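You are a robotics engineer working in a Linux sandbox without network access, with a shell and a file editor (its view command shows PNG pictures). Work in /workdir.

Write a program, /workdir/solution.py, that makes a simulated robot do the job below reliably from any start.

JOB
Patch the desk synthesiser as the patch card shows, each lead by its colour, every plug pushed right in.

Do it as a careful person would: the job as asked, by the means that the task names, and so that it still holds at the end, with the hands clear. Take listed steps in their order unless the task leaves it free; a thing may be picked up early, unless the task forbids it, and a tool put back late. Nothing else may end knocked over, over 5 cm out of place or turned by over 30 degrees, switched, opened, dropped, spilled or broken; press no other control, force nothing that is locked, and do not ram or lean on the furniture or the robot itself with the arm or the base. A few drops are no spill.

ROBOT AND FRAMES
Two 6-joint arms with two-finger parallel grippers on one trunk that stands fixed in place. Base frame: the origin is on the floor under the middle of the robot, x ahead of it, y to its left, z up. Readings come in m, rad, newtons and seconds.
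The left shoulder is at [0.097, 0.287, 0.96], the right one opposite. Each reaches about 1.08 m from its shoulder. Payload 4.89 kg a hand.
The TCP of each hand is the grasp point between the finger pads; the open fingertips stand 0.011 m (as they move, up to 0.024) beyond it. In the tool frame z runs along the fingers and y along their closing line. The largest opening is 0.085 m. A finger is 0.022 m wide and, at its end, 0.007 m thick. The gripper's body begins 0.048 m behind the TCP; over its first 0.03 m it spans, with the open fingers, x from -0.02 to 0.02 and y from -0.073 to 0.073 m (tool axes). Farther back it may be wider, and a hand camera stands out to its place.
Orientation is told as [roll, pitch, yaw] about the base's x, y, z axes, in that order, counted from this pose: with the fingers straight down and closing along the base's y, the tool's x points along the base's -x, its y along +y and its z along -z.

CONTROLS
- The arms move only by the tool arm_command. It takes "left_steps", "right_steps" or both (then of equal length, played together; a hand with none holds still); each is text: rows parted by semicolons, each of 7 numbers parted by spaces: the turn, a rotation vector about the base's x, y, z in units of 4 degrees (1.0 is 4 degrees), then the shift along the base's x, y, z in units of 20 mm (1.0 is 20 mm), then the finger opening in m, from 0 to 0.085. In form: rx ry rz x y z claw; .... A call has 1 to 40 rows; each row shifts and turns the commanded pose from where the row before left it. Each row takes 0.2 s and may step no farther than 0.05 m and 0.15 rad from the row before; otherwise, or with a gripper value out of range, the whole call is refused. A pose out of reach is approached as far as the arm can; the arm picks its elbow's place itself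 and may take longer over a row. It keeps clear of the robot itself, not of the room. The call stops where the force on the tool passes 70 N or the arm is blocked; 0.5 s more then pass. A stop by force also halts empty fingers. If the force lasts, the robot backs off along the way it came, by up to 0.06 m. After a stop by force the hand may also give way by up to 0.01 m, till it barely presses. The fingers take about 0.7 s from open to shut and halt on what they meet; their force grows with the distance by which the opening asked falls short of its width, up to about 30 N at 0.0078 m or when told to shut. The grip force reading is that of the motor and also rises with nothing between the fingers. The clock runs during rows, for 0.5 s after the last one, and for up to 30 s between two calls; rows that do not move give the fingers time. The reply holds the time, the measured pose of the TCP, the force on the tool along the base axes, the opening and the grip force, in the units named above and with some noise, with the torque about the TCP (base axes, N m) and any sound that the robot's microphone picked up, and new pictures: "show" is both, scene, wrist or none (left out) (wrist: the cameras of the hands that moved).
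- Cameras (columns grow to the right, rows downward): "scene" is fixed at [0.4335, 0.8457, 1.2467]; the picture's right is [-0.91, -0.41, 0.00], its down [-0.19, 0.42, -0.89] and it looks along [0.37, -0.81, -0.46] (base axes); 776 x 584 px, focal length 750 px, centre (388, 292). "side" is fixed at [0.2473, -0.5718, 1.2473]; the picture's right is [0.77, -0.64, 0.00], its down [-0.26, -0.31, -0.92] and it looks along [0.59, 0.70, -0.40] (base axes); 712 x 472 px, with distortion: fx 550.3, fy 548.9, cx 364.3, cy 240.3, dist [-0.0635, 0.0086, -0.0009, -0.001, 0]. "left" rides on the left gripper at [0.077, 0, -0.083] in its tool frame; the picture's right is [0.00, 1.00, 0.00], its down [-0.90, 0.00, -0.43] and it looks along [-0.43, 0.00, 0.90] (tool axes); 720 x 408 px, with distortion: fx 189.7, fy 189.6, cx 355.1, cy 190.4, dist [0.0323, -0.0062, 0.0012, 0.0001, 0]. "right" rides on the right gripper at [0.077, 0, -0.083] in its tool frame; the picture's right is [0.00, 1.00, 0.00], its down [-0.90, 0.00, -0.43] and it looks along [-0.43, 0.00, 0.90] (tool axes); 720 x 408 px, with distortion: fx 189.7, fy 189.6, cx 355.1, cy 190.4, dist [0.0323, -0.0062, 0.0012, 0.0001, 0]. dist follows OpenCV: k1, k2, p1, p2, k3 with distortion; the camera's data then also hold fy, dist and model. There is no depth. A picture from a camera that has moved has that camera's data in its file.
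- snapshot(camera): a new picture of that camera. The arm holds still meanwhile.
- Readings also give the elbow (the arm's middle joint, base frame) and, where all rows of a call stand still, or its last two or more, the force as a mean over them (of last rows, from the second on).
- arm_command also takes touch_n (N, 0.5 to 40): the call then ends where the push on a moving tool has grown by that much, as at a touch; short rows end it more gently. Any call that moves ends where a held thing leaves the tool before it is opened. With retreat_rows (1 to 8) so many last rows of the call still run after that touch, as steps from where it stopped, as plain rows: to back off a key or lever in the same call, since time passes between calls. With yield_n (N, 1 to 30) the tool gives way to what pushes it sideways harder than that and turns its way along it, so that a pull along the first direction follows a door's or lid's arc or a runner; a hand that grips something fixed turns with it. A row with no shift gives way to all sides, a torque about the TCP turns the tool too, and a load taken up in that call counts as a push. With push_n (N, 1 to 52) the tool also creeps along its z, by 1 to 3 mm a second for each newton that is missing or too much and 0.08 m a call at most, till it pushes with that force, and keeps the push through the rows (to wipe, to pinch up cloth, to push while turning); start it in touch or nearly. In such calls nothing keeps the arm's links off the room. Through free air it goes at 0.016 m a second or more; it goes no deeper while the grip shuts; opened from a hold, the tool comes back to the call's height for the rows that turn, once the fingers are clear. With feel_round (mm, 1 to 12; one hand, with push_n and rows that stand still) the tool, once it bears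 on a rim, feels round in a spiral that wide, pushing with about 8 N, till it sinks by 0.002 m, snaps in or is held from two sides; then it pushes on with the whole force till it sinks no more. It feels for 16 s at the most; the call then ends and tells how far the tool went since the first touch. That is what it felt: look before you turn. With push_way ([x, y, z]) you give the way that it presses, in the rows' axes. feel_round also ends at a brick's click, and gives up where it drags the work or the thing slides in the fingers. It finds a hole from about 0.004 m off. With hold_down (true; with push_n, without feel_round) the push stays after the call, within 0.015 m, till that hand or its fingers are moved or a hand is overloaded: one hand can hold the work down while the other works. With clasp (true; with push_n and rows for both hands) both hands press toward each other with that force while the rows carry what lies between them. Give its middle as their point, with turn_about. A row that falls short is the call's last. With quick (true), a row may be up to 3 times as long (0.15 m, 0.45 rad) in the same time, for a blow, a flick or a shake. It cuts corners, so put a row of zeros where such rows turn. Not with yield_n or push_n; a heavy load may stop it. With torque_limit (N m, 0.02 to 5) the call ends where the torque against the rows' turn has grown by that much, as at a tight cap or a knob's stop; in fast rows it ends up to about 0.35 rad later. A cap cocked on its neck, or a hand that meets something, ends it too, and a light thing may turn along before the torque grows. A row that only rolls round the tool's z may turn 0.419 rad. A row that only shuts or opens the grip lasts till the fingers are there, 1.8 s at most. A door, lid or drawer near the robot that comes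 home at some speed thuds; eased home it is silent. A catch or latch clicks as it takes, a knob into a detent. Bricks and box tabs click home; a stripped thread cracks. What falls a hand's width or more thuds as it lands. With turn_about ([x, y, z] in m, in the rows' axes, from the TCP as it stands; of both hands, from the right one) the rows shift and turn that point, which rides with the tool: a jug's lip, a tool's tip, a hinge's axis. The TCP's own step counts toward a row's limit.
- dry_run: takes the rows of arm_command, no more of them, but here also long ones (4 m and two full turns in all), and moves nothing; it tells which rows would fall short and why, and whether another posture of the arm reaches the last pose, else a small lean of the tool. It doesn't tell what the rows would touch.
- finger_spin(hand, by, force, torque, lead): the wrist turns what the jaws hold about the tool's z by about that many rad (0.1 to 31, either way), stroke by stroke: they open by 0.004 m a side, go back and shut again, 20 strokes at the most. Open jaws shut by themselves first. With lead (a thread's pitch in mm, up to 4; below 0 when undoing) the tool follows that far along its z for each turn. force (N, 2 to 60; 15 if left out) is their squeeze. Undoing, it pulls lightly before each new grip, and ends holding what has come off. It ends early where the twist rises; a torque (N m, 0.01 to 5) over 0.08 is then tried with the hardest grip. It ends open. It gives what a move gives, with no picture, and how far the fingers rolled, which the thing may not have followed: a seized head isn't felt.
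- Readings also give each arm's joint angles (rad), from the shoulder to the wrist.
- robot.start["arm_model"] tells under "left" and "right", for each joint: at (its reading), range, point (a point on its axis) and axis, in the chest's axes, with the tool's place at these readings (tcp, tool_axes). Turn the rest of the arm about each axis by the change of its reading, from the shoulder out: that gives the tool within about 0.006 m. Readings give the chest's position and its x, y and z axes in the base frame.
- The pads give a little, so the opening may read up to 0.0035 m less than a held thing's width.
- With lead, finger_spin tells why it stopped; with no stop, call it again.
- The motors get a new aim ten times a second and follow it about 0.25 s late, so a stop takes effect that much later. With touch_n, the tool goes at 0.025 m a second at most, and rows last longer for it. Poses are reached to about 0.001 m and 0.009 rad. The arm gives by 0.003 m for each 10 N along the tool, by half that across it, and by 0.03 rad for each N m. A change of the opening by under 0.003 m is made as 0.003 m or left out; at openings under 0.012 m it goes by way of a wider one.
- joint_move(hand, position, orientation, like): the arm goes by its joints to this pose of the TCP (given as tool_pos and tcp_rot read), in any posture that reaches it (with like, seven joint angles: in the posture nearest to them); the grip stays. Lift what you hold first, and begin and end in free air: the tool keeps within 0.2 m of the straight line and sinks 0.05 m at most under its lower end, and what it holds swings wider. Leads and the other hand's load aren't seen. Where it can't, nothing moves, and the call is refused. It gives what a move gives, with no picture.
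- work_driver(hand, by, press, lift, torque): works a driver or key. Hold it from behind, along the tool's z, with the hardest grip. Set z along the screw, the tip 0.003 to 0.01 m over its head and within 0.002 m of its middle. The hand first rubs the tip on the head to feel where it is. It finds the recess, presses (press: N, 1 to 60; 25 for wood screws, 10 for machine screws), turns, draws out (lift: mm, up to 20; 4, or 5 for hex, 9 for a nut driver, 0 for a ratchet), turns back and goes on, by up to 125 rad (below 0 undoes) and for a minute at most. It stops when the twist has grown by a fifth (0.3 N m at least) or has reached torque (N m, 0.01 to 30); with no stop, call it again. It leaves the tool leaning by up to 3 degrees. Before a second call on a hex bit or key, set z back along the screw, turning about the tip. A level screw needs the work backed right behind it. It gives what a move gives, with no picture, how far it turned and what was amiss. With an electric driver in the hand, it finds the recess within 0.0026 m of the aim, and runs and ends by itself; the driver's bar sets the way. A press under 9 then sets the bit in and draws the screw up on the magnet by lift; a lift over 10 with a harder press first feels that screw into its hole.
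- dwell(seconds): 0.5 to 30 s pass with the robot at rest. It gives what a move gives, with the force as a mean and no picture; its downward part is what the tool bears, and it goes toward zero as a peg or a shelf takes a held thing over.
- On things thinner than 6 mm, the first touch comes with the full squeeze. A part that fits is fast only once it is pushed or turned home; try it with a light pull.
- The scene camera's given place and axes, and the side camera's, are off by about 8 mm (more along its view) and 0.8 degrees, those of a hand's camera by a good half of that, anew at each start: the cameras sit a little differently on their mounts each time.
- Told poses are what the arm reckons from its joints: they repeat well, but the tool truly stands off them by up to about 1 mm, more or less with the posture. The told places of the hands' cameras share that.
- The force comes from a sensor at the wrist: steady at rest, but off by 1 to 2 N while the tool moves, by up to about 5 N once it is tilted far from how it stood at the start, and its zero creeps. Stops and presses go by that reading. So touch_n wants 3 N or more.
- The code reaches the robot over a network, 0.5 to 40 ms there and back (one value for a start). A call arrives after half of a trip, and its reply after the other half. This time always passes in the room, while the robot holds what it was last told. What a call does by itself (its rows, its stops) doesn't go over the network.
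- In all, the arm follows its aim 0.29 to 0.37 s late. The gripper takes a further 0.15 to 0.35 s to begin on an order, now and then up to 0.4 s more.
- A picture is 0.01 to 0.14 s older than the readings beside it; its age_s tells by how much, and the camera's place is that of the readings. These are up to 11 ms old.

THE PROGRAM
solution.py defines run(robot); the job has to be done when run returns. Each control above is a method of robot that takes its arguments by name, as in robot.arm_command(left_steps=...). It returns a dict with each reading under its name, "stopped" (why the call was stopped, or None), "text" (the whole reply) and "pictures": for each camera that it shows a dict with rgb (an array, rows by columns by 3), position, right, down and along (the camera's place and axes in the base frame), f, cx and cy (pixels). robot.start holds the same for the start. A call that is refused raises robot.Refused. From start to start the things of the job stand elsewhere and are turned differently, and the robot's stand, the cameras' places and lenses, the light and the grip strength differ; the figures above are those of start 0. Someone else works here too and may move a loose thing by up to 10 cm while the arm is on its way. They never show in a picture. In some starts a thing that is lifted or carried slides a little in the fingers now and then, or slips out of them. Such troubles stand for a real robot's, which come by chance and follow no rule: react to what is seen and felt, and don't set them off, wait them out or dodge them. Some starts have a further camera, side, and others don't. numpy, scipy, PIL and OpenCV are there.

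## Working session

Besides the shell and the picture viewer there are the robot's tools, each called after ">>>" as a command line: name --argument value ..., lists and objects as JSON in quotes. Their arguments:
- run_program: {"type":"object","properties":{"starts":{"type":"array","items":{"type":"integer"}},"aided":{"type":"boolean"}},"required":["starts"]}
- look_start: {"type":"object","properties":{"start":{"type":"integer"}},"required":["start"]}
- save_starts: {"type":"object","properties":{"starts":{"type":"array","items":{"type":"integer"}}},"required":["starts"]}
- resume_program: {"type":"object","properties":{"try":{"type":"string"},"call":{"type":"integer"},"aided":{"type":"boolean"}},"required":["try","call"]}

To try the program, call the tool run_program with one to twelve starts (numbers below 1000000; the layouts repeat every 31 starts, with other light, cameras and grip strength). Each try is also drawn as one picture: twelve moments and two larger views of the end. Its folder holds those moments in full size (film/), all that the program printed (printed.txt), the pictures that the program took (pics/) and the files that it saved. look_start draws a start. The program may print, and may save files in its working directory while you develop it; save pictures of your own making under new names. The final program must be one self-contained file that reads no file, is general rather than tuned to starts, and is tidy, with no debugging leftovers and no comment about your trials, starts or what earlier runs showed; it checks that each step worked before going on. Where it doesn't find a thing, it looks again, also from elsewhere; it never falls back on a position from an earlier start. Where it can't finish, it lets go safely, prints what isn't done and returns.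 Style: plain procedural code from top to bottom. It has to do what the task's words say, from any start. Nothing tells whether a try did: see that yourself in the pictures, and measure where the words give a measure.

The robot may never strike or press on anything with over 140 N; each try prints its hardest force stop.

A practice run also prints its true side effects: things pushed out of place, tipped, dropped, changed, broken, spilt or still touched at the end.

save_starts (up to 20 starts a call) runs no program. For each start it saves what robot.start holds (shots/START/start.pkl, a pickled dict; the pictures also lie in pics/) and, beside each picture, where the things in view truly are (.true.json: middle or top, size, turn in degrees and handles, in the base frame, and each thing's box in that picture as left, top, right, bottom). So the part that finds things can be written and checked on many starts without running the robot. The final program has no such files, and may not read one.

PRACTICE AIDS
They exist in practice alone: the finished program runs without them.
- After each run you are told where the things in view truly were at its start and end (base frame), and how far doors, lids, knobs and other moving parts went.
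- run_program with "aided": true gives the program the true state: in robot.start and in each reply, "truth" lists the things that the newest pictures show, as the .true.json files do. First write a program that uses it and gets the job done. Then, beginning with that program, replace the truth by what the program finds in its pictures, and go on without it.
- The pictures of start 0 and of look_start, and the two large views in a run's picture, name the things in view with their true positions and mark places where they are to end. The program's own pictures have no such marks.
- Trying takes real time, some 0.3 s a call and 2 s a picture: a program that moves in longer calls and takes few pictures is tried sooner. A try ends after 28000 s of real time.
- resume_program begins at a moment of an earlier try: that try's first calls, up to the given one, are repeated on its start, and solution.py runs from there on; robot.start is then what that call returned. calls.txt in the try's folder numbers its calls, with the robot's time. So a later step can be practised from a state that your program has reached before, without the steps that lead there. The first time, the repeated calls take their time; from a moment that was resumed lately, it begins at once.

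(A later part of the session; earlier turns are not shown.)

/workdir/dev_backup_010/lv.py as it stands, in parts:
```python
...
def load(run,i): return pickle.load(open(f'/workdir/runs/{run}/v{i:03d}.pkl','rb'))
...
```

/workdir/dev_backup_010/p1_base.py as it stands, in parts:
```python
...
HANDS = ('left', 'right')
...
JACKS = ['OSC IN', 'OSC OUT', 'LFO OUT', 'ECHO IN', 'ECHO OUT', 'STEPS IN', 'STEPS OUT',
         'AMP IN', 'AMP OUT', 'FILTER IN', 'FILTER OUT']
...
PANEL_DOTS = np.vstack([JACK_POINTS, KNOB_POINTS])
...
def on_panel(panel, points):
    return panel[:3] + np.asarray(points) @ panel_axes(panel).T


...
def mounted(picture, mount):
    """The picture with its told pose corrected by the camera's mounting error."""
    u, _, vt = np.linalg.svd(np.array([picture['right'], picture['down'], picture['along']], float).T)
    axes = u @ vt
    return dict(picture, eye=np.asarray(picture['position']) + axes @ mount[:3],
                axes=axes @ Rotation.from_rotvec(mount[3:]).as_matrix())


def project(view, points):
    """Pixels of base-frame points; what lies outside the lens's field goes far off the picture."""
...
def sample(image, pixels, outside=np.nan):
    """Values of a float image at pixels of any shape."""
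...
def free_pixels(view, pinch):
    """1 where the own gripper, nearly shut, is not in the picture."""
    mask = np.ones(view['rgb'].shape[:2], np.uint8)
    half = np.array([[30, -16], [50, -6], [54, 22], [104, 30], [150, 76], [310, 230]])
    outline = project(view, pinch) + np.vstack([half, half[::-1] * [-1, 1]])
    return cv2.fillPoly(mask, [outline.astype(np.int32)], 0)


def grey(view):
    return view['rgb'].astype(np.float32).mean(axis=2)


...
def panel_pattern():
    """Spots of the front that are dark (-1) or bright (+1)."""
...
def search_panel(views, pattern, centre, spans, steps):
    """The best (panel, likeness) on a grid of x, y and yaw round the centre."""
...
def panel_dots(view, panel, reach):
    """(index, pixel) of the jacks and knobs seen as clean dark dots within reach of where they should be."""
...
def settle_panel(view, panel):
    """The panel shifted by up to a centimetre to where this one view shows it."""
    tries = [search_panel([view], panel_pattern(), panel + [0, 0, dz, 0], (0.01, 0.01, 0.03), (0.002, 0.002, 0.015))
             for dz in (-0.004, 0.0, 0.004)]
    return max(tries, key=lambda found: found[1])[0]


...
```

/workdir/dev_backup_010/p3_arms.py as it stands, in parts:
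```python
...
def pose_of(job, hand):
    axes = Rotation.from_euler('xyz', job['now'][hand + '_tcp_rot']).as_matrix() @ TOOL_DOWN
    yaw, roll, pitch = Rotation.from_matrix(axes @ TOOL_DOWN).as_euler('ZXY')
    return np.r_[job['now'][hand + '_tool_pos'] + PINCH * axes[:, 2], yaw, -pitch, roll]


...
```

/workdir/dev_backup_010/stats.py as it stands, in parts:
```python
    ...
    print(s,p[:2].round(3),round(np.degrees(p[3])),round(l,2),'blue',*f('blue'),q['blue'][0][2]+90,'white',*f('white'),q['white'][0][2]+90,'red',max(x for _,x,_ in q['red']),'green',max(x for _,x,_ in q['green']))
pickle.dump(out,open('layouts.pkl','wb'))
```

```bash
cd /workdir/dev && cat p4_job.py
```

```text
# ---------------------------------------------------------------- the survey

def before_panel(job, place, yaw, lean, roll=0.0):
    """A hand's pose given from the panel."""
    return np.r_[on_panel(job['panel'], place), job['panel'][3] + yaw, lean, roll]


def survey(job):
    """Find the synthesiser and measure it, the cameras' mounts and their colour casts."""
    for shift in ([0, 0, 0], [-0.06, 0, 0.08], [0.03, 0, -0.04]):
        views = []
        for hand in HANDS:
            move(job, hand, [shifted(park_pose(hand), shift)])
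            views.append(mounted(snapshot(job, hand), np.zeros(6)))
        job['panel'], likeness = search_panel(views, panel_pattern(), np.array([0.84, 0.0, JACK_GUESS, 0.0]),
                                              (0.18, 0.22, 0.8), (0.008, 0.006, 0.05))
        if likeness < 0.35:
            continue
        job['casts'] = {hand: table_colour(view, job['panel']) for hand, view in zip(HANDS, views)}
        pictures = []
        for hand in HANDS:
            take_turn(job, hand)
            for across, back, up, yaw, lean in [(-0.14, -0.135, 0.12, -0.5, 0.65), (-0.03, -0.135, 0.10, 0.3, 0.65),
                                                (-0.06, -0.065, 0.05, 0.0, 0.2), (-0.06, -0.12, 0.087, -0.1, 0.9)]:
                move(job, hand, [before_panel(job, [SIDE[hand] * across, back, up], SIDE[hand] * yaw, lean)])
                picture = snapshot(job, hand)
                picture['free'] = free_pixels(mounted(picture, np.zeros(6)), pose_of(job, hand)[:3])
                pictures.append((hand, picture))
        job['panel'], job['mounts'], good = calibrate(pictures, job['panel'])
        if good:
            job['front'] = learn_front([mounted(picture, job['mounts'][hand]) for hand, picture in pictures], job['panel'])
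            return True
    return False


def viewing_pose(job, hand, across):
    """A pose above the front of the case from which the hand's camera sees the panel."""
    across = SIDE[hand] * np.clip(SIDE[hand] * across, -0.11, 0.02)
    poses = [before_panel(job, [across, -back, 0.09], 0.0, 0.55) for back in (0.10, 0.13, 0.17)]
    return next((pose for pose in poses if in_reach(hand, pose)), poses[-1])


def update_panel(job, hand):
    """Measure the panel anew from a viewing pose, or else from farther back. Returns the view, or None."""
    for back in (0.0, 0.05, 0.05):
        if back:
            move(job, hand, [shifted(pose_of(job, hand), back * (0.4 * UP - heading(job['panel'][3])))], stride=0.02)
        view = look(job, hand)
        panel = track_panel(view, job['front'], job['panel'])
        if panel is not None:
            job['panel'] = panel
            return view
    return None


# ---------------------------------------------------------------- finding a plug

def floor_under(job, view, place):
    """The height of the tray or the table, whichever lies round the place."""
    steps = np.arange(-0.02, 0.021, 0.002)
    around = level_grid(place, 0.0, steps, steps)
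    on_tray = seen_at(view, 'wood', around).sum() > seen_at(view, 'table', around).sum()
    return table_height(job) + TRAY_FLOOR * on_tray


def loose_plugs(job, view, colour, centre, span):
    """This colour's plugs that lie near the centre, the clearest first."""
    found = []
    for plug in spot_plugs(view, colour, np.r_[centre[:2], table_height(job) + TRAY_FLOOR + RADIUS], span):
        sight = plug[:3] - view['eye']
        plug[:3] += sight * (floor_under(job, view, plug[:3]) + RADIUS - plug[2]) / sight[2]
        for start in (plug, np.r_[plug[:3] - 0.009 * heading(plug[3]), plug[3] + np.pi, 0.0]):
            pose, likeness = fit_plug([view], colour, start, np.array([1e-4, 1e-3]))
            pose[3] = wrap(pose[3])
            if likeness > 0.85 and abs(pose[1]) < 0.55 and case_gap(job, pose[None, :3]) > 0:
                found.append((likeness, pose))
    plugs = []
    for _, pose in sorted(found, key=lambda entry: -entry[0]):
        if all(np.linalg.norm(pose[:3] - other[:3]) > 0.016 for other in plugs):
            plugs.append(pose)
    return plugs


def hand_for(job, place):
    return 'left' if place[1] > 0.3 * job['panel'][1] else 'right'


def overview(job, colour, place, yaw):
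    """Look down on the place from above everything and return this colour's loose plugs."""
    hand = hand_for(job, place)
    poses = [at_height(job, np.r_[np.r_[place[:2], 0] - back * heading(yaw), yaw, lean, 0.0], TRAVEL_HEIGHT)
             for back, lean in [(0.0, 0.15), (0.03, 0.3), (0.07, 0.4), (0.12, 0.5), (0.2, 0.6)]]
    take_turn(job, hand)
    travel(job, hand, next((pose for pose in poses if in_reach(hand, pose)), poses[-1]))
    return loose_plugs(job, look(job, hand), colour, place, 0.24)


def close_look(job, colour, plug):
    """Hover over a plug. Returns the hand, the view and the plug as seen there, or None."""
    hand = hand_for(job, plug)
    yaws = [plug[3]] if abs(plug[3]) < 2.0 else []
    poses = [np.r_[plug[:3] + height * UP + ahead * heading(yaw), yaw, lean, 0.0]
             for ahead, lean in [(0.015, GRIP_LEAN), (-0.01, 0.45)]
             for yaw in yaws + [wrap(plug[3] + np.pi), 0.0] for height in (0.045, 0.07, 0.10, 0.135)]
    poses = [pose for pose in poses if in_reach(hand, pose) and route_gap(job, [pose], OPENING) > 0.010]
    if not poses:
        return None
    take_turn(job, hand)
    travel(job, hand, poses[0])
    view = look(job, hand)
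    plugs = loose_plugs(job, view, colour, plug, 0.06)
    return (hand, view, min(plugs, key=lambda seen: np.linalg.norm(seen[:3] - plug[:3]))) if plugs else None


def find_plug(job, colour):
    """Look for a loose plug of this colour: where its lead was last seen, then all over the table."""
    places = [on_panel(job['panel'], [side * 0.28, 0.05, 0]) for side in (-1, 1)]
    places += [np.array([x, y, 0]) for x in (0.72, 0.98) for y in (0.3, 0.0, -0.3)]
    if colour in job['last_seen']:
        places.insert(0, job['last_seen'][colour])
    for yaw in (0.0, 0.5):
        for place in places:
            plugs = overview(job, colour, place, -np.sign(place[1]) * yaw)
            for plug in sorted(plugs, key=lambda plug: -case_gap(job, plug[None, :3]))[:3]:
                found = close_look(job, colour, plug)
                if found:
                    job['last_seen'][colour] = found[2][:3]
                    return found
    return None


# ---------------------------------------------------------------- taking a plug

def grip_pose(plug, lean=GRIP_LEAN, roll=0.0, reverse=False):
    return np.r_[plug[:3] - GRIP_BACK * heading(plug[3]), wrap(plug[3] + np.pi * reverse), lean, roll]


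def finger_trouble(job, view, pose, side, opening):
    """The share of a fingertip's landing place that cables or the tray's rim take up."""
    def patch(length, inner, outer):
        return level_grid(pose[:3], pose[3], np.arange(-length, length, 0.001), side * np.arange(inner, outer, 0.001))

    on_tray = pose[2] > table_height(job) + RADIUS + TRAY_FLOOR / 2
    outer = opening / 2 + 0.008
    cables = seen_at(view, 'lead', patch(0.012, 0.009, outer)) > 0.45
    margin = 0.005 * on_tray
    other_floor = seen_at(view, 'table' if on_tray else 'wood', patch(0.012 + margin, 0.009, outer + margin)) > 0.6
    return max(cables.mean(), other_floor.mean())


def grip_fits(job, hand, pose, opening, gap):
    return in_reach(hand, pose) and route_gap(job, [pose, shifted(pose, 0.04 * UP)], opening) > gap


def choose_grips(job, hand, view, plug):
    """(pose, opening, neat) of the possible grips, the best first. Only a neat grip is fit for plugging in."""
    grips = []
    pose = grip_pose(plug)
    for opening in (OPENING, 0.018):
        trouble = max(finger_trouble(job, view, pose, side, opening) for side in (-1, 1))
        if grip_fits(job, hand, pose, opening, 0.003):
            grips.append((trouble * 20 + (opening < OPENING) * 0.5, pose, opening, True))
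    for reverse in (False, True):
        for roll in (0.0, 0.28, -0.28, 0.4, -0.4, 0.6, -0.6):
            pose = grip_pose(plug, 0.03, roll, reverse)
            low_sides = [-np.sign(roll)] if roll else [-1, 1]
            trouble = max(finger_trouble(job, view, pose, side, 0.018) for side in low_sides)
            if grip_fits(job, hand, pose, 0.018, 0.003):
                grips.append((1.3 + min(trouble * 10, 1.0) + 2 * abs(roll) + reverse, pose, 0.018, False))
    return [grip[1:] for grip in sorted(grips, key=lambda grip: grip[0])]


def lowest_corner(pose, opening):
    return hand_points(pose, opening)[:, 2].min()


def feel_floor(job, hand, pose, floor):
    """Lower the hand over this pose until it touches. Returns the fingertips' height there, or None."""
    opening = job['now'][hand + '_grip_width']
    down = shifted(pose, (floor - lowest_corner(pose, opening)) * UP)
    if not move(job, hand, [shifted(down, 0.014 * UP)], stride=0.005, rest=0, touch_n=5):
        if not move(job, hand, [shifted(down, -0.008 * UP)], stride=0.0012, rest=0, touch_n=3):
            return None
    return lowest_corner(pose_of(job, hand), opening)


def pick(job, hand, plug, pose, opening):
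    """Pinch the plug with the fingertips on the floor beside it.

    Returns how far its axis lies above the pinch point, or None where the fingers came down on something else.
    """
    floor = plug[2] - RADIUS
    job['claw'][hand] = opening
    travel(job, hand, shifted(pose, 0.03 * UP))
    felt = feel_floor(job, hand, pose, floor)
    if felt is None or felt > floor + 0.009:
        return None
    nudge(job, hand, (0.0007 - (opening / 2 - RADIUS) * abs(np.sin(pose[5]))) * UP, rest=0)
    set_fingers(job, hand, 0.0)
    return felt + RADIUS - pose_of(job, hand)[2] if abs(felt - floor) < 0.002 else None


def free_spot(job, hand, view, pose):
    """A pose nearby where the held plug would lie flat, with room for a neat grip."""
    steps = np.arange(-0.15, 0.151, 0.01)
    spots = level_grid(pose[:3], 0.0, steps, steps).reshape(-1, 3)
    yaws = [pose[3] * share for share in (1.0, 0.6, 0.3, 0.0)]
    tries = sorted(((np.linalg.norm(spot - pose[:3]) + 0.04 * abs(yaw - pose[3]), spot, yaw)
                    for spot in spots if spot[0] > 0.64 for yaw in yaws), key=lambda entry: entry[0])
    for width, gap in ((0.028, 0.015), (0.022, 0.006), (0.012, 0.006)):
        for _, spot, yaw in tries:
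            area = level_grid(np.r_[spot[:2], table_height(job) + RADIUS], yaw, np.arange(-0.036, 0.036, 0.003),
                              np.arange(-width, width + 0.001, 0.003))
            for name, floor in (('wood', TRAY_FLOOR), ('table', 0.0)):
                place = at_height(job, np.r_[spot, yaw, GRIP_LEAN, 0.0], floor + RADIUS)
                if (seen_at(view, name, area + floor * UP) > 0.5).mean() > 0.985 \
                        and grip_fits(job, hand, place, OPENING, gap):
                    return place
    return at_height(job, before_panel(job, [-SIDE[hand] * 0.12, -0.14, 0], 0.0, GRIP_LEAN), RADIUS)


def lay_down(job, hand, view, height):
    """Carry the held plug at this height to a free spot, and leave it there. Returns the spot."""
    start = pose_of(job, hand)
    spot = free_spot(job, hand, view, start)
    goal = np.r_[spot[:4], start[4:]] if height < CARRY_HEIGHT else spot
    carry(job, hand, at_height(job, goal, height), height)
    feel_floor(job, hand, goal, spot[2] - RADIUS)
    nudge(job, hand, 0.0012 * UP, rest=0)
    let_go(job, hand)
    return spot


def let_go(job, hand):
    """Open the fingers a little and draw them straight back."""
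    set_fingers(job, hand, 0.018)
    pose = pose_of(job, hand)
    move(job, hand, [shifted(pose, -0.022 * aim(*pose[3:])[:, 2])], stride=0.008, rest=0)


def carry(job, hand, goal, height):
    """Lift the held plug and take it to the goal, round the synthesiser rather than over it."""
    start = pose_of(job, hand)
    lifted = at_height(job, start, height)
    across, back, _ = from_panel(job['panel'], start[:3])
    routes = [[lifted, goal]]
    for aside in (0.0, 0.03, 0.06):
        out = np.sign(across) * aside
        corners = [np.r_[on_panel(job['panel'], [across + out, depth, 0])[:2], lifted[2:]]
                   for depth in (back, min(back, -0.09))]
        routes.append([lifted] + corners + [goal])

    def gap(route):
        pins = np.array([pose[:3] + (TIP + GRIP_BACK) * heading(pose[3]) for pose in steps_along(route, 0.015)])
        return min(route_gap(job, route, 2 * RADIUS), case_gap(job, pins))

    wanted = min(0.02, gap([lifted]) - 0.001, gap([goal]) - 0.001)
    route = next((route for route in routes if gap(route) > wanted), max(routes, key=gap))
    move(job, hand, route, stride=0.02)


# ---------------------------------------------------------------- plugging in

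def pin_at(job, jack, hold, roll, depth, above=0.0):
    """The pose that holds the plug square to the panel, the tip of its pin at this depth in the jack."""
    level = turn('z', job['panel'][3]) @ turn('x', roll)
    pinch = on_panel(job['panel'], JACK_POINTS[jack] + [0, depth, above]) - level @ [hold['reach'], 0, hold['rise']]
    return np.r_[pinch, job['panel'][3], hold['lean'], roll]


def holding_poses(job, hand, jack):
    """(cost, pose) of the ways for this hand to press on top of the case, those near the jack first."""
    tries = []
    for across, depth, yaw, lean, roll in product(np.linspace(-0.14, 0.14, 8), (0.08, 0.105), (0.3, 0.7, 1.1, 1.5),
                                                  (0.2, 0.5, 0.75), (0.0, 0.35)):
        pose = np.r_[on_panel(job['panel'], [across, depth, CASE_HIGH[2] + 0.006]),
                     -SIDE[hand] * yaw, lean, -SIDE[hand] * roll]
        if in_reach(hand, shifted(pose, 0.04 * UP)):
            points = hand_points(pose, 0.0)
            if case_gap(job, points[np.linalg.norm(points - pose[:3], axis=1) > 0.05]) > 0.012:
                tries.append((abs(across - JACK_POINTS[jack, 0]) + depth + 0.1 * lean ** 2 + 0.2 * roll, pose))
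    return sorted(tries, key=lambda entry: entry[0])


def plan_hands(job, hand, jack, hold):
    """The roll of the hand that plugs in and the pose of the one that holds the case, both clear of each other."""
    holders = holding_poses(job, OTHER[hand], jack)
    best = (np.inf, None, None)
    for roll in np.arange(0.0, 0.75, 0.1) * -SIDE[hand]:
        working = [pin_at(job, jack, hold, roll, PIN + 0.005), pin_at(job, jack, hold, roll, -0.04, 0.04)]
        if not in_reach(hand, working[0]):
            continue
        for cost, pose in holders:
            cost += 0.25 * abs(roll)
            if cost < best[0]:
                gap = min(hands_gap({hand: place, OTHER[hand]: pose}) for place in working)
                best = min(best, (cost + 8 * max(0.035 - gap, 0), roll, pose), key=lambda entry: entry[0])
    return best[1:]


def hold_case(job, hand, pose):
    """Press the synthesiser down with this hand, so that a push on a plug does not slide it away."""
    job['claw'][hand] = 0.0
    above = shifted(pose, 0.035 * UP)
    move(job, hand, [shifted(above, 0.04 * UP - 0.08 * heading(pose[3])), above], rest=1)
    top = job['panel'][2] + CASE_HIGH[2]
    felt = feel_floor(job, hand, pose, top)
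    if felt is None or abs(felt - top) > 0.005:
        return False
    play(job, hand, [np.zeros(6)] * 5, push_n=HOLD_DOWN, push_way=[0, 0, -1], hold_down=True)
    return True


def release_case(job, hand):
    pose = pose_of(job, hand)
    if pose[2] < park_pose(hand)[2] - 0.02:
        nudge(job, hand, 0.02 * UP, stride=0.005, rest=0)
        job['claw'][hand] = OPENING
        move(job, hand, [shifted(pose, 0.07 * UP - 0.08 * heading(pose[3])), park_pose(hand)], rest=0)


def push_home(job, hand, mouth):
    """Feel the pin into the jack before it and push until it snaps. Returns whether it did."""
    inward = heading(mouth[3])

    def depth():
        return (pose_of(job, hand)[:3] - mouth[:3]) @ inward

    def push():
        return (resting - job['now'][hand + '_force']) @ inward

    move(job, hand, [shifted(mouth, -0.004 * inward)], stride=0.002)
    resting = np.array(job['now'][hand + '_force'])
    job['heard'] = ''
    move(job, hand, [shifted(mouth, 0.009 * inward)], stride=0.0012, rest=0, touch_n=8)
    if depth() < 0.0035:
        play(job, hand, [np.zeros(6)] * 5, feel_round=6, push_n=15, push_way=list(inward))
        if depth() < 0.0035:
            return False
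        move(job, hand, [shifted(mouth, depth() * inward)], stride=0.001)
    for step in [PIN + 0.004 - depth() - push() / STIFFNESS] + [0.002] * 5:
        if 'snap' in job['heard'] or push() > 42 or depth() > PIN + 0.005:
            break
        nudge(job, hand, step * inward, stride=0.0015, rest=1)
    nudge(job, hand, -max(push(), 0) / STIFFNESS * inward, stride=0.002, rest=0)
    return 'snap' in job['heard']


def plug_in(job, hand, jack, hold):
    """Carry the held plug to the jack and push it home. Returns whether it went in."""
    carry(job, hand, viewing_pose(job, hand, JACK_POINTS[jack, 0]), CARRY_HEIGHT)
    for _ in range(3):
        if not holds_plug(job, hand) or update_panel(job, hand) is None:
            return False
        planned = job['panel']
        roll, holder = plan_hands(job, hand, jack, hold)
        if holder is None:
            return False
        if hold_case(job, OTHER[hand], holder) and update_panel(job, hand) is not None \
                and np.linalg.norm(job['panel'][:3] - planned[:3]) < 0.02:
            break
        release_case(job, OTHER[hand])
    else:
        return False
    approach = [(-0.04, 0.04), (-0.012, 0.014), (-0.006, 0.0)]
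    move(job, hand, [pin_at(job, jack, hold, roll, *place) for place in approach], stride=0.02)
    panel = refit_panel(look(job, hand), job['panel'], 3)
    job['panel'] = job['panel'] if panel is None else panel
    return holds_plug(job, hand) and push_home(job, hand, pin_at(job, jack, hold, roll, 0.0))


def back_off(job, hand):
    """Take both hands from the case, this one to where it has a view of the panel."""
    pose = pose_of(job, hand)
    across, back, up = from_panel(job['panel'], pose[:3])
    stops = [before_panel(job, [across, -0.07, max(up, 0.045)], 0.0, GRIP_LEAN, pose[5])] if back > -0.07 else []
    move(job, hand, stops + [viewing_pose(job, hand, across)], stride=0.025)
    release_case(job, OTHER[hand])


def patch_jack(job, colour, jack):
    """Put a loose plug of this colour into the jack. Returns whether it is in."""
    misses = 0
    for _ in range(10):
        found = find_plug(job, colour)
        if not found:
            return False
        hand, view, plug = found
        grips = choose_grips(job, hand, view, plug)
        if not grips:
            continue
        pose, opening, neat = grips[misses % len(grips)]
        rise = pick(job, hand, plug, pose, opening)
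        if not holds_plug(job, hand):
            misses += 1
            let_go(job, hand)
            continue
        misses = 0
        if not neat or rise is None:
            job['last_seen'][colour] = lay_down(job, hand, view, 0.035)[:3]
            continue
        hold = {'reach': TIP + GRIP_BACK, 'rise': rise, 'lean': pose_of(job, hand)[4]}
        if plug_in(job, hand, jack, hold):
            let_go(job, hand)
            job['taken'][jack] = colour
            back_off(job, hand)
            update_panel(job, hand)
            return True
        if holds_plug(job, hand):
            nudge(job, hand, -0.02 * heading(job['panel'][3]), stride=0.004)
            back_off(job, hand)
            move(job, hand, [before_panel(job, [JACK_POINTS[jack, 0], -0.09, 0.05], 0.0, GRIP_LEAN)], stride=0.02)
            job['last_seen'][colour] = lay_down(job, hand, look(job, hand), CARRY_HEIGHT)[:3]
        else:
            set_fingers(job, hand, OPENING)
            back_off(job, hand)
    return False


def run(robot):
    job = {'robot': robot, 'now': robot.start, 'claw': {hand: OPENING for hand in HANDS}, 'heard': '',
           'taken': {}, 'last_seen': {}}
    if not survey(job):
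        print('Not done: the synthesiser was not found.')
        return
    patch = [('blue', 3, 10), ('yellow', 2, 5), ('red', 1, 9)]
    patch = [('blue', 3, 10), ('white', 7, 4), ('yellow', 2, 5), ('green', 6, 0), ('red', 1, 9)]
    for colour, *jacks in patch:
        job['last_seen'].setdefault(colour, on_panel(job['panel'], [-0.28 if colour in ('blue', 'yellow', 'red') else 0.26, 0.05, 0]))
        for jack in jacks:
            if not patch_jack(job, colour, jack):
                print('Not done: the %s lead is not in %s.' % (colour, JACKS[jack]))
    for hand in HANDS:
        travel(job, hand, park_pose(hand))
```

```bash
cd /workdir/dev && cat log_tail.py && cat tr.py && cat lv.py && cat card_probe.py && ls /workdir /workdir/runs
```

```text
import pickle as _pickle, time as _time
_LOG = []
_T0 = _time.time()
_TRACE = open('trace.txt', 'w')
def _say(*a):
    print(*a, file=_TRACE, flush=True)
def _r(x):
    if isinstance(x, np.ndarray): return '[' + ' '.join('%.4f' % v for v in x.ravel()) + ']' if x.size < 10 else '<arr>'
    if isinstance(x, (float, np.floating)): return '%.4f' % x
    if isinstance(x, dict): return '<d>' if len(x) > 5 else '{' + ', '.join('%s:%s' % (k, _r(v)) for k, v in x.items()) + '}'
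    if isinstance(x, (list, tuple)): return '(' + ', '.join(_r(v) for v in x[:4]) + ')'
    return str(x)[:60]
_STACK = []
_CALLS = [0]
def _wrap(name):
    f = globals()[name]
    def g(job, *a, **k):
        _STACK.append(name)
        _say('  ' * len(_STACK) + '>', name, *[_r(x) for x in a], 'call', _CALLS[0], 't', job['now']['t'], 'real %d' % (_time.time() - _T0))
        out = f(job, *a, **k)
        _say('  ' * len(_STACK) + '<', name, _r(out))
        _STACK.pop()
        return out
    globals()[name] = g
for _n in ['survey', 'overview', 'close_look', 'choose_grips', 'pick', 'feel_floor', 'lay_down', 'plug_in', 'patch_jack', 'update_panel', 'carry', 'read_card', 'check_hold', 'check_jacks', 'measure_hold', 'hold_case', 'push_home', 'plan_hands']:
    if _n in globals(): _wrap(_n)
_play = play
def play(job, hand, rows, **options):
    out = _play(job, hand, rows, **options)
    _CALLS[0] += -(-len(rows) // 40)
    n = job['now']
    if out or _STACK[-1:] in (['push_home'], ['pick'], ['hold_case']) or 'heard' in n['text']:
        p = pose_of(job, hand)
        _say('  ' * len(_STACK) + '   .', hand[0], len(rows), 'P', (from_panel(job['panel'], p[:3]) * 1000).round(1) if 'panel' in job else '', np.degrees(p[3:]).round(1), 'F', n[hand + '_force'], 'w', n[hand + '_grip_width'], str(out)[:70] if out else '', [l for l in n['text'].splitlines() if 'heard' in l] or '')
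    return out
def snapshot(job, hand):
    r = job['robot'].snapshot(camera=hand)
    _CALLS[0] += 1
    e = dict(tag='/'.join(_STACK), hand=hand, pic=r['pictures'][hand], truth=r.get('truth'), now={k: v for k, v in job['now'].items() if k not in ('pictures', 'truth')},
             job={k: (dict(v) if isinstance(v, dict) else v) for k, v in job.items() if k not in ('robot', 'now')}, call=_CALLS[0])
    _pickle.dump(e, open('v%03d.pkl' % len(_LOG), 'wb'))
    _say('  ' * len(_STACK) + '   # view', len(_LOG))
    _LOG.append(1)
    return r['pictures'][hand]

_FAILS = [0]
_plug_in = plug_in
def plug_in(job, *a):
    out = _plug_in(job, *a)
    _FAILS[0] += not out
    return out
_find = find_plug
def find_plug(job, *a):
    if _FAILS[0] > MAX_FAILS or job['now']['t'] > MAX_T:
        raise SystemError('dev stop')
    return _find(job, *a)
_run = run
def run(robot):
    try:
        _run(robot)
    except SystemError as e:
        print(e)
    print('fails', _FAILS[0], 'real %d' % (_time.time() - _T0))
MAX_FAILS, MAX_T = 2, 1100
"""short summary of a run's trace"""
import re,sys
for run in sys.argv[1:]:
    print('==',run)
    line='';push=None
    for l in open(f'/workdir/runs/{run}/trace.txt'):
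        m=re.search(r'> patch_jack (\w+ \d+) call (\d+) t (\S+) real (\d+)',l)
        if m:
            if line: print(line)
            line=f'{m.group(1)} c{m.group(2)} t{float(m.group(3)):.0f} r{m.group(4)}:'
        elif '> overview' in l: line+=' o'
        elif '< close_look None' in l: line+=' c?'
        elif '< choose_grips ()' in l: line+=' NOGRIP'
        elif '> pick' in l:
            v=[float(x) for x in re.findall(r'\[(.*?)\]',l)[1].split()]; line+=' P(y%.1f l%.2f r%.2f w%s)'%(v[3],v[4],v[5],re.search(r'\] (\S+) call',l).group(1)[3:5])
        elif '< pick None' in l: line+='!'
        elif '> lay_down' in l: line+=' LD'
        elif '< update_panel None' in l: line+=' U?'
        elif '< hold_case False' in l: line+=' H?'
        elif '< plan_hands' in l: line+=' roll'+l.split('(')[1][:5]
        elif '> push_home' in l: push=[]
        elif '< push_home' in l: line+=' ['+' '.join(push[1:])+']'; push=None
        elif '< plug_in False' in l: line+=' FAIL'
        elif re.search(r'< (check_\w+|measure_hold|read_card)',l): line+=' '+l.strip()[2:70]
        elif push is not None:
            m=re.search(r'\. \w \d+ P \[(.*?)\] \[(.*?)\] F \[(.*?)\] w (\S+)(.*)',l)
            if m:
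                p=[float(x) for x in m.group(1).split()]; f=[float(x) for x in m.group(3).split(',')]
                push.append('%.1f:%.0f%s'%(p[1],(f[0]**2+f[1]**2)**.5,'S' if 'snap' in l else 'F' if 'it sank' in l or 'felt' in l else 'x' if 'stopped' in l else ''))
        if 'heard' in l and 'snap' not in l: line+=' '+l[l.index('heard'):].strip()
        if 'stopped' in l and 'changed by as' not in l and 'it sank' not in l: line+=' STOP<'+l[l.index('stopped'):].strip()[11:90]+'>'
    print(line)
"""helpers to read logged runs"""
import pickle,re,glob,sys
exec(''.join(open('/workdir/dev/'+f).read() for f in ('p1_base.py','p2_plugs.py','p2b_card.py','p3_arms.py','p4_job.py')))
from sheet import sheet
np.set_printoptions(precision=4,suppress=True,linewidth=200)
def load(run,i): return pickle.load(open(f'/workdir/runs/{run}/v{i:03d}.pkl','rb'))
def view_of(e):
    job=dict(e['job'],now=e['now']); h=e['hand']
    v=mounted(e['pic'],job['mounts'][h]); v.update(free=free_pixels(v,pose_of(job,h)[:3]),cast=job['casts'][h])
    v['open']=open_pixels(v,job['panel'],job['taken']); v['maps']=colour_maps(v); return job,v
def up(e,crop=None):
    im=e['pic']['rgb'][::-1,::-1,::-1]
    return (im[crop[0]:crop[1],crop[2]:crop[3]] if crop else im).copy()
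def index(run):
    out=[];name=None;n=0;stack=''
    for l in open(f'/workdir/runs/{run}/trace.txt'):
        m=re.search(r'> patch_jack (\w+) (\d+)',l)
        if m: name=(m.group(1),int(m.group(2))); n=0
        if '> pick' in l: n+=1
        m=re.search(r'# view (\d+)',l)
        if m: out.append((int(m.group(1)),name,n))
    return out
def true_plugs(e,colour): return [t for t in e['truth'] or [] if t['name']==colour+' patch plug']

def _run(robot):
    job = {'robot': robot, 'now': robot.start, 'claw': {hand: OPENING for hand in HANDS}, 'heard': '', 'taken': {}, 'last_seen': {}}
    print(survey(job), job['panel'].round(3))
    for hand in HANDS[::-1]:
        take_turn(job, hand)
        job['claw'][hand] = 0.085
        for side, x, z, lean in ((0.03, 0.10, 1.05, 0.75), (0.10, 0.04, 1.08, 0.85)):
            pose = np.r_[job['panel'][0] + x, job['panel'][1] + SIDE[hand] * side, z, -SIDE[hand] * side * 3, lean, 0]
            while not in_reach(hand, pose):
                pose[0] -= 0.01
            move(job, hand, [pose])
            snapshot(job, hand)
        job['claw'][hand] = OPENING
/workdir:
__pycache__
dev
dev_backup_010
pics
runs
shots
solution.py
start0
view

/workdir/runs:
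003_start0
004_start0
005_start0
006_start0
007_start0
008_start0
008_start24
009_start0
010_start0
011_start32
011_start36
011_start39
011_start43
011_start47
011_start54
```

```bash
cd /workdir/dev && cat t8.py && cat sheet.py && cat > t9.py <<'E'
from lv import *
import sys
for run in ['011_start47','011_start32']:
  es=[load(run,i) for i in range(10)]
  pics=[]
  for e in es[2:10]:
    job=dict(e['job'],now=e['now']); p=e['pic']; p['free']=free_pixels(mounted(p,np.zeros(6)),pose_of(job,e['hand'])[:3]); pics.append((e['hand'],p))
  panel=es[2]['job']['panel']
  print(run,panel)
  for h,p in pics:
    v=mounted(p,np.zeros(6)); pn=settle_panel(v,panel)
    image=grey(v); out=[]
    for index,dot in enumerate(PANEL_DOTS):
        radius = 0.0055 if index < len(JACKS) else 0.0105
        x, z = np.meshgrid(*[np.linspace(-radius, radius, 31)] * 2)
        patch = np.stack([x, 0 * x, z], -1)
        spread = np.hypot(x, z) / radius
        centre = dot.copy()
        for _ in range(5):
            values = sample(image, project(v, on_panel(pn, centre + patch)), 0.0)
            ring = values[(spread > 0.85) & (spread <= 1.0)]
            ground = max(np.median(ring), 1.0)
            weight = np.clip(0.85 - values / ground, 0, None) * (spread < 0.9) + 1e-9
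            centre += (patch * weight[..., None]).sum(axis=(0, 1)) / weight.sum()
        out.append('%.2f/%.0f/%.1f'%(ring.std()/ground,ground,np.linalg.norm(centre-dot)*1000))
    print(h,(pn-panel).round(3),' '.join(out))
E
python3 t9.py
```

```text
from lv import *
ims=[];lab=[]
for s in (32,36,39,43,47,54):
    run=f'011_start{s}'; n=len(glob.glob(f'/workdir/runs/{run}/v*.pkl'))
    for i in range(n-4,n): ims.append(up(load(run,i),(40,408,120,600))); lab.append(s)
sheet(ims,'../view/a.png',cols=4,w=480,labels=lab)
run='011_start47'
J=load(run,30)['job']
for i in range(2,10):
    e=load(run,i); v=mounted(e['pic'],J['mounts'][e['hand']]); print(i,len(panel_dots(v,J['panel'],0.004)),end='; ')
print(J['mounts'])
sheet([up(load(run,i),(100,340,180,540)) for i in range(2,10)],'../view/b.png',cols=4,w=480)
import sys, cv2, numpy as np
def sheet(files, out, cols=3, w=640, labels=None):
    ims=[]
    for i,f in enumerate(files):
        im=cv2.imread(f) if isinstance(f,str) else f
        if im is None: im=np.zeros((100,100,3),np.uint8)
        im=cv2.resize(im,(w,int(im.shape[0]*w/im.shape[1])),interpolation=cv2.INTER_AREA if w<im.shape[1] else cv2.INTER_CUBIC)
        if labels: cv2.putText(im,str(labels[i]),(5,22),0,0.7,(0,255,0),2)
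        ims.append(im)
    h=max(i.shape[0] for i in ims)
    rows=(len(ims)+cols-1)//cols
    S=np.zeros((rows*h,cols*w,3),np.uint8)
    for k,im in enumerate(ims):
        S[(k//cols)*h:(k//cols)*h+im.shape[0],(k%cols)*w:(k%cols+1)*w]=im
    cv2.imwrite(out,S)
011_start47 [ 0.812  0.014  0.78  -0.1  ]
left [-0.004  0.01   0.004 -0.03 ] 0.02/169/7.1 0.03/173/5.8 0.02/174/4.8 0.01/178/4.0 0.02/174/3.6 0.02/172/3.2 0.02/170/2.7 0.02/168/2.1 0.02/163/1.9 0.03/160/2.0 0.03/153/2.4 0.06/177/3.5 0.03/178/1.9 0.02/179/1.4 0.01/175/2.2 0.03/170/2.5 0.03/161/3.1
left [-0.01   0.01   0.004  0.03 ] 0.01/172/6.2 0.02/167/6.3 0.01/164/6.2 0.01/175/6.1 0.02/179/5.8 0.02/174/5.6 0.01/174/5.1 0.02/172/4.5 0.01/171/3.9 0.02/165/3.1 0.02/171/2.3 0.15/126/6.7 0.26/113/9.8 0.06/135/6.6 0.04/169/5.9 0.03/175/4.8 0.02/171/3.4
left [-0.01   0.01   0.004  0.03 ] 0.01/177/7.3 0.07/162/0.0 0.34/122/5.6 0.06/170/0.0 0.31/124/5.5 0.01/180/7.5 0.02/180/7.1 0.01/181/6.5 0.01/178/6.0 0.01/173/5.2 0.02/169/4.3 0.51/27/18.3 0.83/48/3.3 0.15/114/8.2 0.24/42/13.7 0.03/179/6.8 0.03/172/5.5
left [-0.008  0.01   0.004  0.03 ] 0.03/152/7.8 0.02/167/7.3 0.01/179/6.8 0.02/175/6.1 0.02/177/5.3 0.02/178/4.4 0.02/179/3.3 0.02/179/2.2 0.01/175/0.9 0.02/169/0.5 0.01/164/2.0 0.02/113/8.1 0.06/137/7.3 0.06/172/6.3 0.02/180/4.5 0.03/175/2.7 0.02/168/2.5
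right [-0.004 -0.006 -0.004  0.03 ] 0.04/157/0.0 0.05/153/0.0 0.01/167/0.0 0.06/160/0.0 0.04/165/0.0 0.02/163/7.8 0.02/162/6.4 0.03/160/5.2 0.02/158/3.9 0.02/152/3.1 0.06/63/0.0 0.06/163/1.3 0.04/168/2.9 0.05/175/10.3 0.46/86/14.9 0.40/90/21.8 0.49/67/2.7
right [ 0.004 -0.01  -0.004  0.03 ] 0.10/140/3.4 0.10/139/5.2 0.05/141/0.0 0.01/140/6.3 0.02/136/4.8 0.02/137/3.9 0.02/138/4.0 0.02/142/5.2 0.02/147/6.9 0.04/151/0.0 0.35/68/5.2 0.04/128/4.3 0.05/110/7.2 0.07/108/4.3 0.44/73/14.5 0.07/148/6.4 0.44/63/14.5
right [-0.01 -0.01  0.    0.  ] 0.09/176/2.8 0.09/174/4.9 0.04/174/0.0 0.02/173/6.8 0.02/172/5.2 0.34/68/4.2 0.26/88/7.2 0.02/172/2.4 0.36/61/3.1 0.02/164/2.2 0.18/70/6.3 0.03/177/3.4 0.02/178/6.3 0.35/39/17.6 0.64/43/6.7 0.50/46/4.6 0.35/35/18.7
right [-0.01  -0.008  0.    -0.015] 0.08/163/3.7 0.09/153/5.9 0.02/147/7.0 0.03/136/5.2 0.02/124/3.7 0.02/112/2.3 0.02/105/1.4 0.03/102/0.7 0.04/97/0.6 0.03/103/1.1 0.41/46/6.1 0.03/154/4.6 0.05/134/7.7 0.08/114/5.7 0.07/107/4.0 0.11/108/7.9 0.28/113/5.1
011_start32 [ 0.844 -0.022  0.78  -0.25 ]
left [-0.008  0.    -0.004  0.   ] 0.02/128/3.4 0.02/124/3.2 0.02/122/3.1 0.02/122/3.1 0.03/122/2.6 0.02/122/2.5 0.03/120/2.5 0.03/120/2.2 0.03/117/2.1 0.03/119/2.3 0.03/118/2.5 0.02/131/4.2 0.06/125/4.0 0.03/123/3.9 0.58/48/11.5 0.04/123/3.3 0.04/124/3.1
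left [ 0.    -0.002  0.     0.015] 0.02/116/4.5 0.01/116/4.5 0.02/124/4.4 0.03/122/4.3 0.01/121/4.0 0.03/122/4.0 0.01/120/3.9 0.02/127/4.1 0.02/131/4.4 0.02/132/5.1 0.01/130/5.8 0.52/40/3.2 0.33/82/6.8 0.40/70/2.1 0.02/128/2.6 0.03/131/2.3 0.03/131/3.6
left [-0.006  0.    -0.004  0.015] 0.02/109/5.4 0.01/106/5.3 0.29/82/4.2 0.02/114/4.6 0.53/41/3.6 0.03/122/3.8 0.02/122/3.4 0.02/122/3.1 0.02/123/3.0 0.02/122/3.3 0.02/121/4.1 0.51/19/10.5 0.49/32/10.9 1.42/26/8.3 1.10/24/4.3 0.03/120/4.0 0.05/124/4.3
left [-0.01   0.002 -0.004  0.03 ] 0.01/107/5.1 0.02/104/4.6 0.04/103/4.3 0.02/113/4.2 0.02/112/3.9 0.02/112/3.8 0.01/112/3.6 0.02/113/3.4 0.02/112/3.3 0.02/111/3.5 0.02/111/4.2 0.07/100/3.3 0.03/108/3.3 0.03/112/3.6 0.03/112/3.6 0.03/112/3.6 0.03/112/3.9
right [ 0.008  0.008 -0.004 -0.03 ] 0.04/102/1.5 0.03/104/2.4 0.03/104/2.4 0.03/105/3.3 0.03/108/3.6 0.02/109/4.0 0.02/109/4.2 0.02/108/4.4 0.02/106/4.6 0.02/107/4.6 0.02/106/4.9 0.05/108/2.5 0.06/111/2.9 0.02/110/3.8 0.22/104/5.7 0.05/93/4.5 0.04/92/4.6
right [ 0.01  -0.004  0.    -0.015] 0.02/96/3.2 0.01/96/3.1 0.01/93/3.1 0.02/96/3.4 0.01/99/3.4 0.01/101/3.7 0.03/106/3.9 0.01/112/4.2 0.03/110/4.7 0.02/104/4.9 0.02/103/5.4 0.03/89/2.1 0.02/85/2.1 0.03/79/2.5 0.07/96/2.8 0.03/109/3.5 0.62/48/6.9
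right [-0.004 -0.004 -0.004 -0.03 ] 0.02/106/3.9 0.02/106/3.8 0.02/106/4.0 0.02/107/4.4 0.02/108/5.0 0.02/106/5.9 0.43/53/6.6 0.03/108/0.0 0.35/76/4.8 0.01/108/0.0 0.63/47/2.6 0.02/108/2.3 0.02/110/1.8 0.03/105/2.5 0.38/18/12.9 0.15/65/7.8 0.36/18/10.8
right [0.01  0.    0.004 0.   ] 0.02/107/1.5 0.02/103/1.9 0.02/96/2.2 0.02/92/2.4 0.02/88/2.7 0.02/90/3.0 0.02/91/3.1 0.04/85/3.3 0.04/87/3.4 0.02/94/3.6 0.01/100/3.8 0.02/100/1.4 0.02/92/1.8 0.02/87/2.2 0.01/90/2.5 0.03/95/2.8 0.03/95/2.9
```

```bash
cd /workdir/dev && cat > t9.py <<'E'
from lv import *
import sys,time
L=pickle.load(open('layouts.pkl','rb'))
print(type(L), list(L[0].keys()) if isinstance(L[0],dict) else L[0])
def calibrate2(pictures, panel):
    def mount(state, hand):
        return state[4:].reshape(2, 6)[HANDS.index(hand)]

    def misfit(state, dots):
        rows = [(project(mounted(picture, mount(state, hand)), on_panel(state[:4], PANEL_DOTS[[i for i, _ in seen]]))
                 - [pixel for _, pixel in seen]).ravel() for (hand, picture), seen in zip(pictures, dots) if seen]
        return np.concatenate(rows + [state[4:] * np.tile([40, 40, 40, 20, 20, 20], 2)])
    views=[mounted(picture, np.zeros(6)) for _, picture in pictures]
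    panel,lk = search_panel(views, panel_pattern(), panel, (0.032, 0.032, 0.12), (0.004, 0.004, 0.02))
    print('  joint',panel,lk)
    state = np.r_[panel, np.zeros(12)]
    for reach in (0.009, 0.004,0.003):
        dots = []
        for hand, picture in pictures:
            view = mounted(picture, mount(state, hand))
            dots.append(panel_dots(view, settle_panel(view, state[:4]) if reach>0.005 else state[:4], reach))
        fit = least_squares(misfit, state, args=(dots,), x_scale=1e-3, loss='soft_l1', f_scale=0.3)
        state = fit.x
        print('  ',[len(d) for d in dots],np.median(np.abs(fit.fun)).round(3),state[:4])
    counts = {hand: sum(len(seen) for (h, _), seen in zip(pictures, dots) if h == hand) for hand in HANDS}
    good = min(counts.values()) >= 25 and np.median(np.abs(fit.fun)) < 0.3
    return state[:4], {hand: mount(state, hand) for hand in HANDS}, good
for s in (32,36,39,43,47,54):
  run=f'011_start{s}'
  es=[load(run,i) for i in range(10)]
  pics=[]
  for e in es[2:10]:
    job=dict(e['job'],now=e['now']); p=e['pic']; p['free']=free_pixels(mounted(p,np.zeros(6)),pose_of(job,e['hand'])[:3]); pics.append((e['hand'],p))
  panel=es[2]['job']['panel']
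  print(run,panel,L[s%31]['panel'] if isinstance(L[0],dict) else '')
  t=time.time()
  print(calibrate2(pics,panel),time.time()-t)
E
python3 t9.py
```

```text
<class 'dict'> (array([0.808, 0.076, 0.78 , 0.11 ]), {('yellow', (0.888, 0.388, 0.75)): {'name': 'yellow patch plug', 'centre': [0.888, 0.388, 0.75], 'size': [0.011, 0.011, 0.05], 'yaw': -92.0, 'tilt': 90, 'foot_top_z': [0.745, 0.756], 'box': [331, 213, 336, 229]}, ('yellow', (0.887, 0.356, 0.75)): {'name': 'yellow patch plug', 'centre': [0.887, 0.356, 0.75], 'size': [0.011, 0.011, 0.05], 'yaw': -92.0, 'tilt': 90, 'foot_top_z': [0.745, 0.756], 'box': [319, 212, 324, 229]}, ('green', (0.892, -0.267, 0.75)): {'name': 'green patch plug', 'centre': [0.892, -0.267, 0.75], 'size': [0.011, 0.011, 0.05], 'yaw': -98.0, 'tilt': 90, 'foot_top_z': [0.745, 0.756], 'box': [77, 215, 89, 232]}, ('green', (0.888, -0.298, 0.75)): {'name': 'green patch plug', 'centre': [0.888, -0.298, 0.75], 'size': [0.011, 0.011, 0.05], 'yaw': -98.0, 'tilt': 90, 'foot_top_z': [0.745, 0.756], 'box': [64, 214, 75, 231]}, ('red', (0.89, 0.45, 0.75)): {'name': 'red patch plug', 'centre': [0.89, 0.45, 0.75], 'size': [0.011, 0.011, 0.05], 'yaw': -92.0, 'tilt': 90, 'foot_top_z': [0.745, 0.756], 'box': [354, 214, 358, 229]}, ('red', (0.889, 0.418, 0.75)): {'name': 'red patch plug', 'centre': [0.889, 0.418, 0.75], 'size': [0.011, 0.011, 0.05], 'yaw': -92.0, 'tilt': 90, 'foot_top_z': [0.745, 0.756], 'box': [342, 214, 347, 229]}, ('blue', (0.885, 0.325, 0.75)): {'name': 'blue patch plug', 'centre': [0.885, 0.325, 0.75], 'size': [0.011, 0.011, 0.05], 'yaw': -92.0, 'tilt': 90, 'foot_top_z': [0.745, 0.756], 'box': [308, 212, 313, 228]}, ('blue', (0.884, 0.295, 0.75)): {'name': 'blue patch plug', 'centre': [0.884, 0.295, 0.75], 'size': [0.011, 0.011, 0.05], 'yaw':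 -92.0, 'tilt': 90, 'foot_top_z': [0.745, 0.756], 'box': [296, 212, 302, 228]}, ('white', (0.904, -0.184, 0.75)): {'name': 'white patch plug', 'centre': [0.904, -0.184, 0.75], 'size': [0.011, 0.011, 0.05], 'yaw': -98.0, 'tilt': 90, 'foot_top_z': [0.745, 0.756]}, ('white', (0.9, -0.215, 0.75)): {'name': 'white patch plug', 'centre': [0.9, -0.215, 0.75], 'size': [0.011, 0.011, 0.05], 'yaw': -98.0, 'tilt': 90, 'foot_top_z': [0.745, 0.756]}})
011_start32 [ 0.844 -0.022  0.78  -0.25 ] 
  joint [ 0.84  -0.022  0.78  -0.29 ] 0.6809057878359462
   [16, 14, 8, 17, 16, 16, 9, 17] 0.069 [ 0.8396 -0.0164  0.7801 -0.2625]
   [16, 14, 11, 17, 16, 16, 11, 17] 0.071 [ 0.8396 -0.0164  0.7801 -0.2624]
   [16, 14, 11, 17, 16, 16, 11, 17] 0.071 [ 0.8396 -0.0164  0.7801 -0.2624]
(array([ 0.8396, -0.0164,  0.7801, -0.2624]), {'left': array([ 0.0053,  0.0003,  0.0019, -0.0055, -0.002 ,  0.0097]), 'right': array([ 0.0015, -0.0062, -0.0119, -0.0057,  0.0035, -0.0043])}, np.True_) 1.0196034908294678
011_start36 [ 0.812  0.086  0.78  -0.2  ] 
  joint [ 0.812  0.086  0.78  -0.22 ] 0.7191827171876662
   [16, 15, 10, 16, 16, 15, 10, 17] 0.052 [ 0.8155  0.0851  0.7805 -0.2223]
   [16, 15, 10, 16, 16, 15, 10, 17] 0.053 [ 0.8155  0.0851  0.7805 -0.2223]
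   [16, 15, 10, 16, 16, 15, 10, 17] 0.053 [ 0.8155  0.0851  0.7805 -0.2223]
(array([ 0.8155,  0.0851,  0.7805, -0.2223]), {'left': array([ 0.0014,  0.0007, -0.0028, -0.0054,  0.0025,  0.0007]), 'right': array([ 0.001 ,  0.0011,  0.0055, -0.0012, -0.0003,  0.0026])}, np.True_) 0.9145383834838867
011_start39 [ 0.86  -0.022  0.78  -0.1  ] 
  joint [ 0.86  -0.018  0.78  -0.14 ] 0.701274344556254
   [16, 15, 9, 17, 15, 15, 10, 17] 0.072 [ 0.8575 -0.0194  0.7801 -0.1236]
   [16, 15, 10, 17, 15, 15, 10, 17] 0.078 [ 0.8576 -0.0194  0.7801 -0.1239]
   [16, 15, 10, 17, 15, 15, 10, 17] 0.078 [ 0.8576 -0.0194  0.7801 -0.1239]
(array([ 0.8576, -0.0194,  0.7801, -0.1239]), {'left': array([-0.0037,  0.0004,  0.005 , -0.0065,  0.0002,  0.002 ]), 'right': array([ 0.0042,  0.0025,  0.0039,  0.005 ,  0.0028, -0.0016])}, np.True_) 0.9301843643188477
011_start43 [ 0.812 -0.004  0.78   0.1  ] 
  joint [ 0.812 -0.004  0.78   0.1  ] 0.7313160209920656
   [15, 14, 9, 17, 16, 15, 10, 17] 0.056 [ 0.8094 -0.0029  0.7799  0.0786]
   [15, 14, 10, 17, 16, 15, 10, 17] 0.054 [ 0.8094 -0.0029  0.7799  0.0785]
   [15, 14, 10, 17, 16, 15, 10, 17] 0.053 [ 0.8094 -0.0029  0.7799  0.0785]
(array([ 0.8094, -0.0029,  0.7799,  0.0785]), {'left': array([-0.0015,  0.0008,  0.0003,  0.0001,  0.0009, -0.0008]), 'right': array([ 0.0027,  0.0024,  0.0068,  0.0013, -0.0004, -0.0046])}, np.True_) 0.9355504512786865
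011_start47 [ 0.812  0.014  0.78  -0.1  ] 
  joint [ 0.804  0.034  0.78  -0.08 ] 0.5431380852758214
   [17, 15, 9, 17, 11, 16, 11, 17] 0.065 [ 0.8009  0.0301  0.7801 -0.08  ]
   [17, 15, 11, 17, 11, 16, 11, 17] 0.067 [ 0.8009  0.0301  0.78   -0.08  ]
   [17, 15, 11, 17, 11, 16, 11, 17] 0.067 [ 0.8009  0.0301  0.78   -0.08  ]
(array([ 0.8009,  0.0301,  0.78  , -0.08  ]), {'left': array([-0.0027, -0.0048,  0.0048,  0.0046,  0.0109, -0.0005]), 'right': array([-0.0024, -0.0014,  0.0034, -0.0012, -0.0055,  0.0013])}, np.True_) 0.9485437870025635
011_start54 [ 0.844 -0.016  0.78   0.45 ] 
  joint [ 0.844 -0.012  0.78   0.45 ] 0.7115422641058415
   [15, 14, 9, 17, 16, 16, 12, 17] 0.071 [ 0.841  -0.0088  0.7807  0.4497]
   [15, 14, 10, 17, 16, 16, 11, 17] 0.072 [ 0.841  -0.0088  0.7807  0.4496]
   [15, 14, 10, 17, 16, 16, 11, 17] 0.071 [ 0.841  -0.0088  0.7807  0.4496]
(array([ 0.841 , -0.0088,  0.7807,  0.4496]), {'left': array([ 0.0009, -0.001 ,  0.0006,  0.0003,  0.0039, -0.003 ]), 'right': array([ 0.0062, -0.0009,  0.003 , -0.0004, -0.0027,  0.0008])}, np.True_) 0.9226765632629395
```

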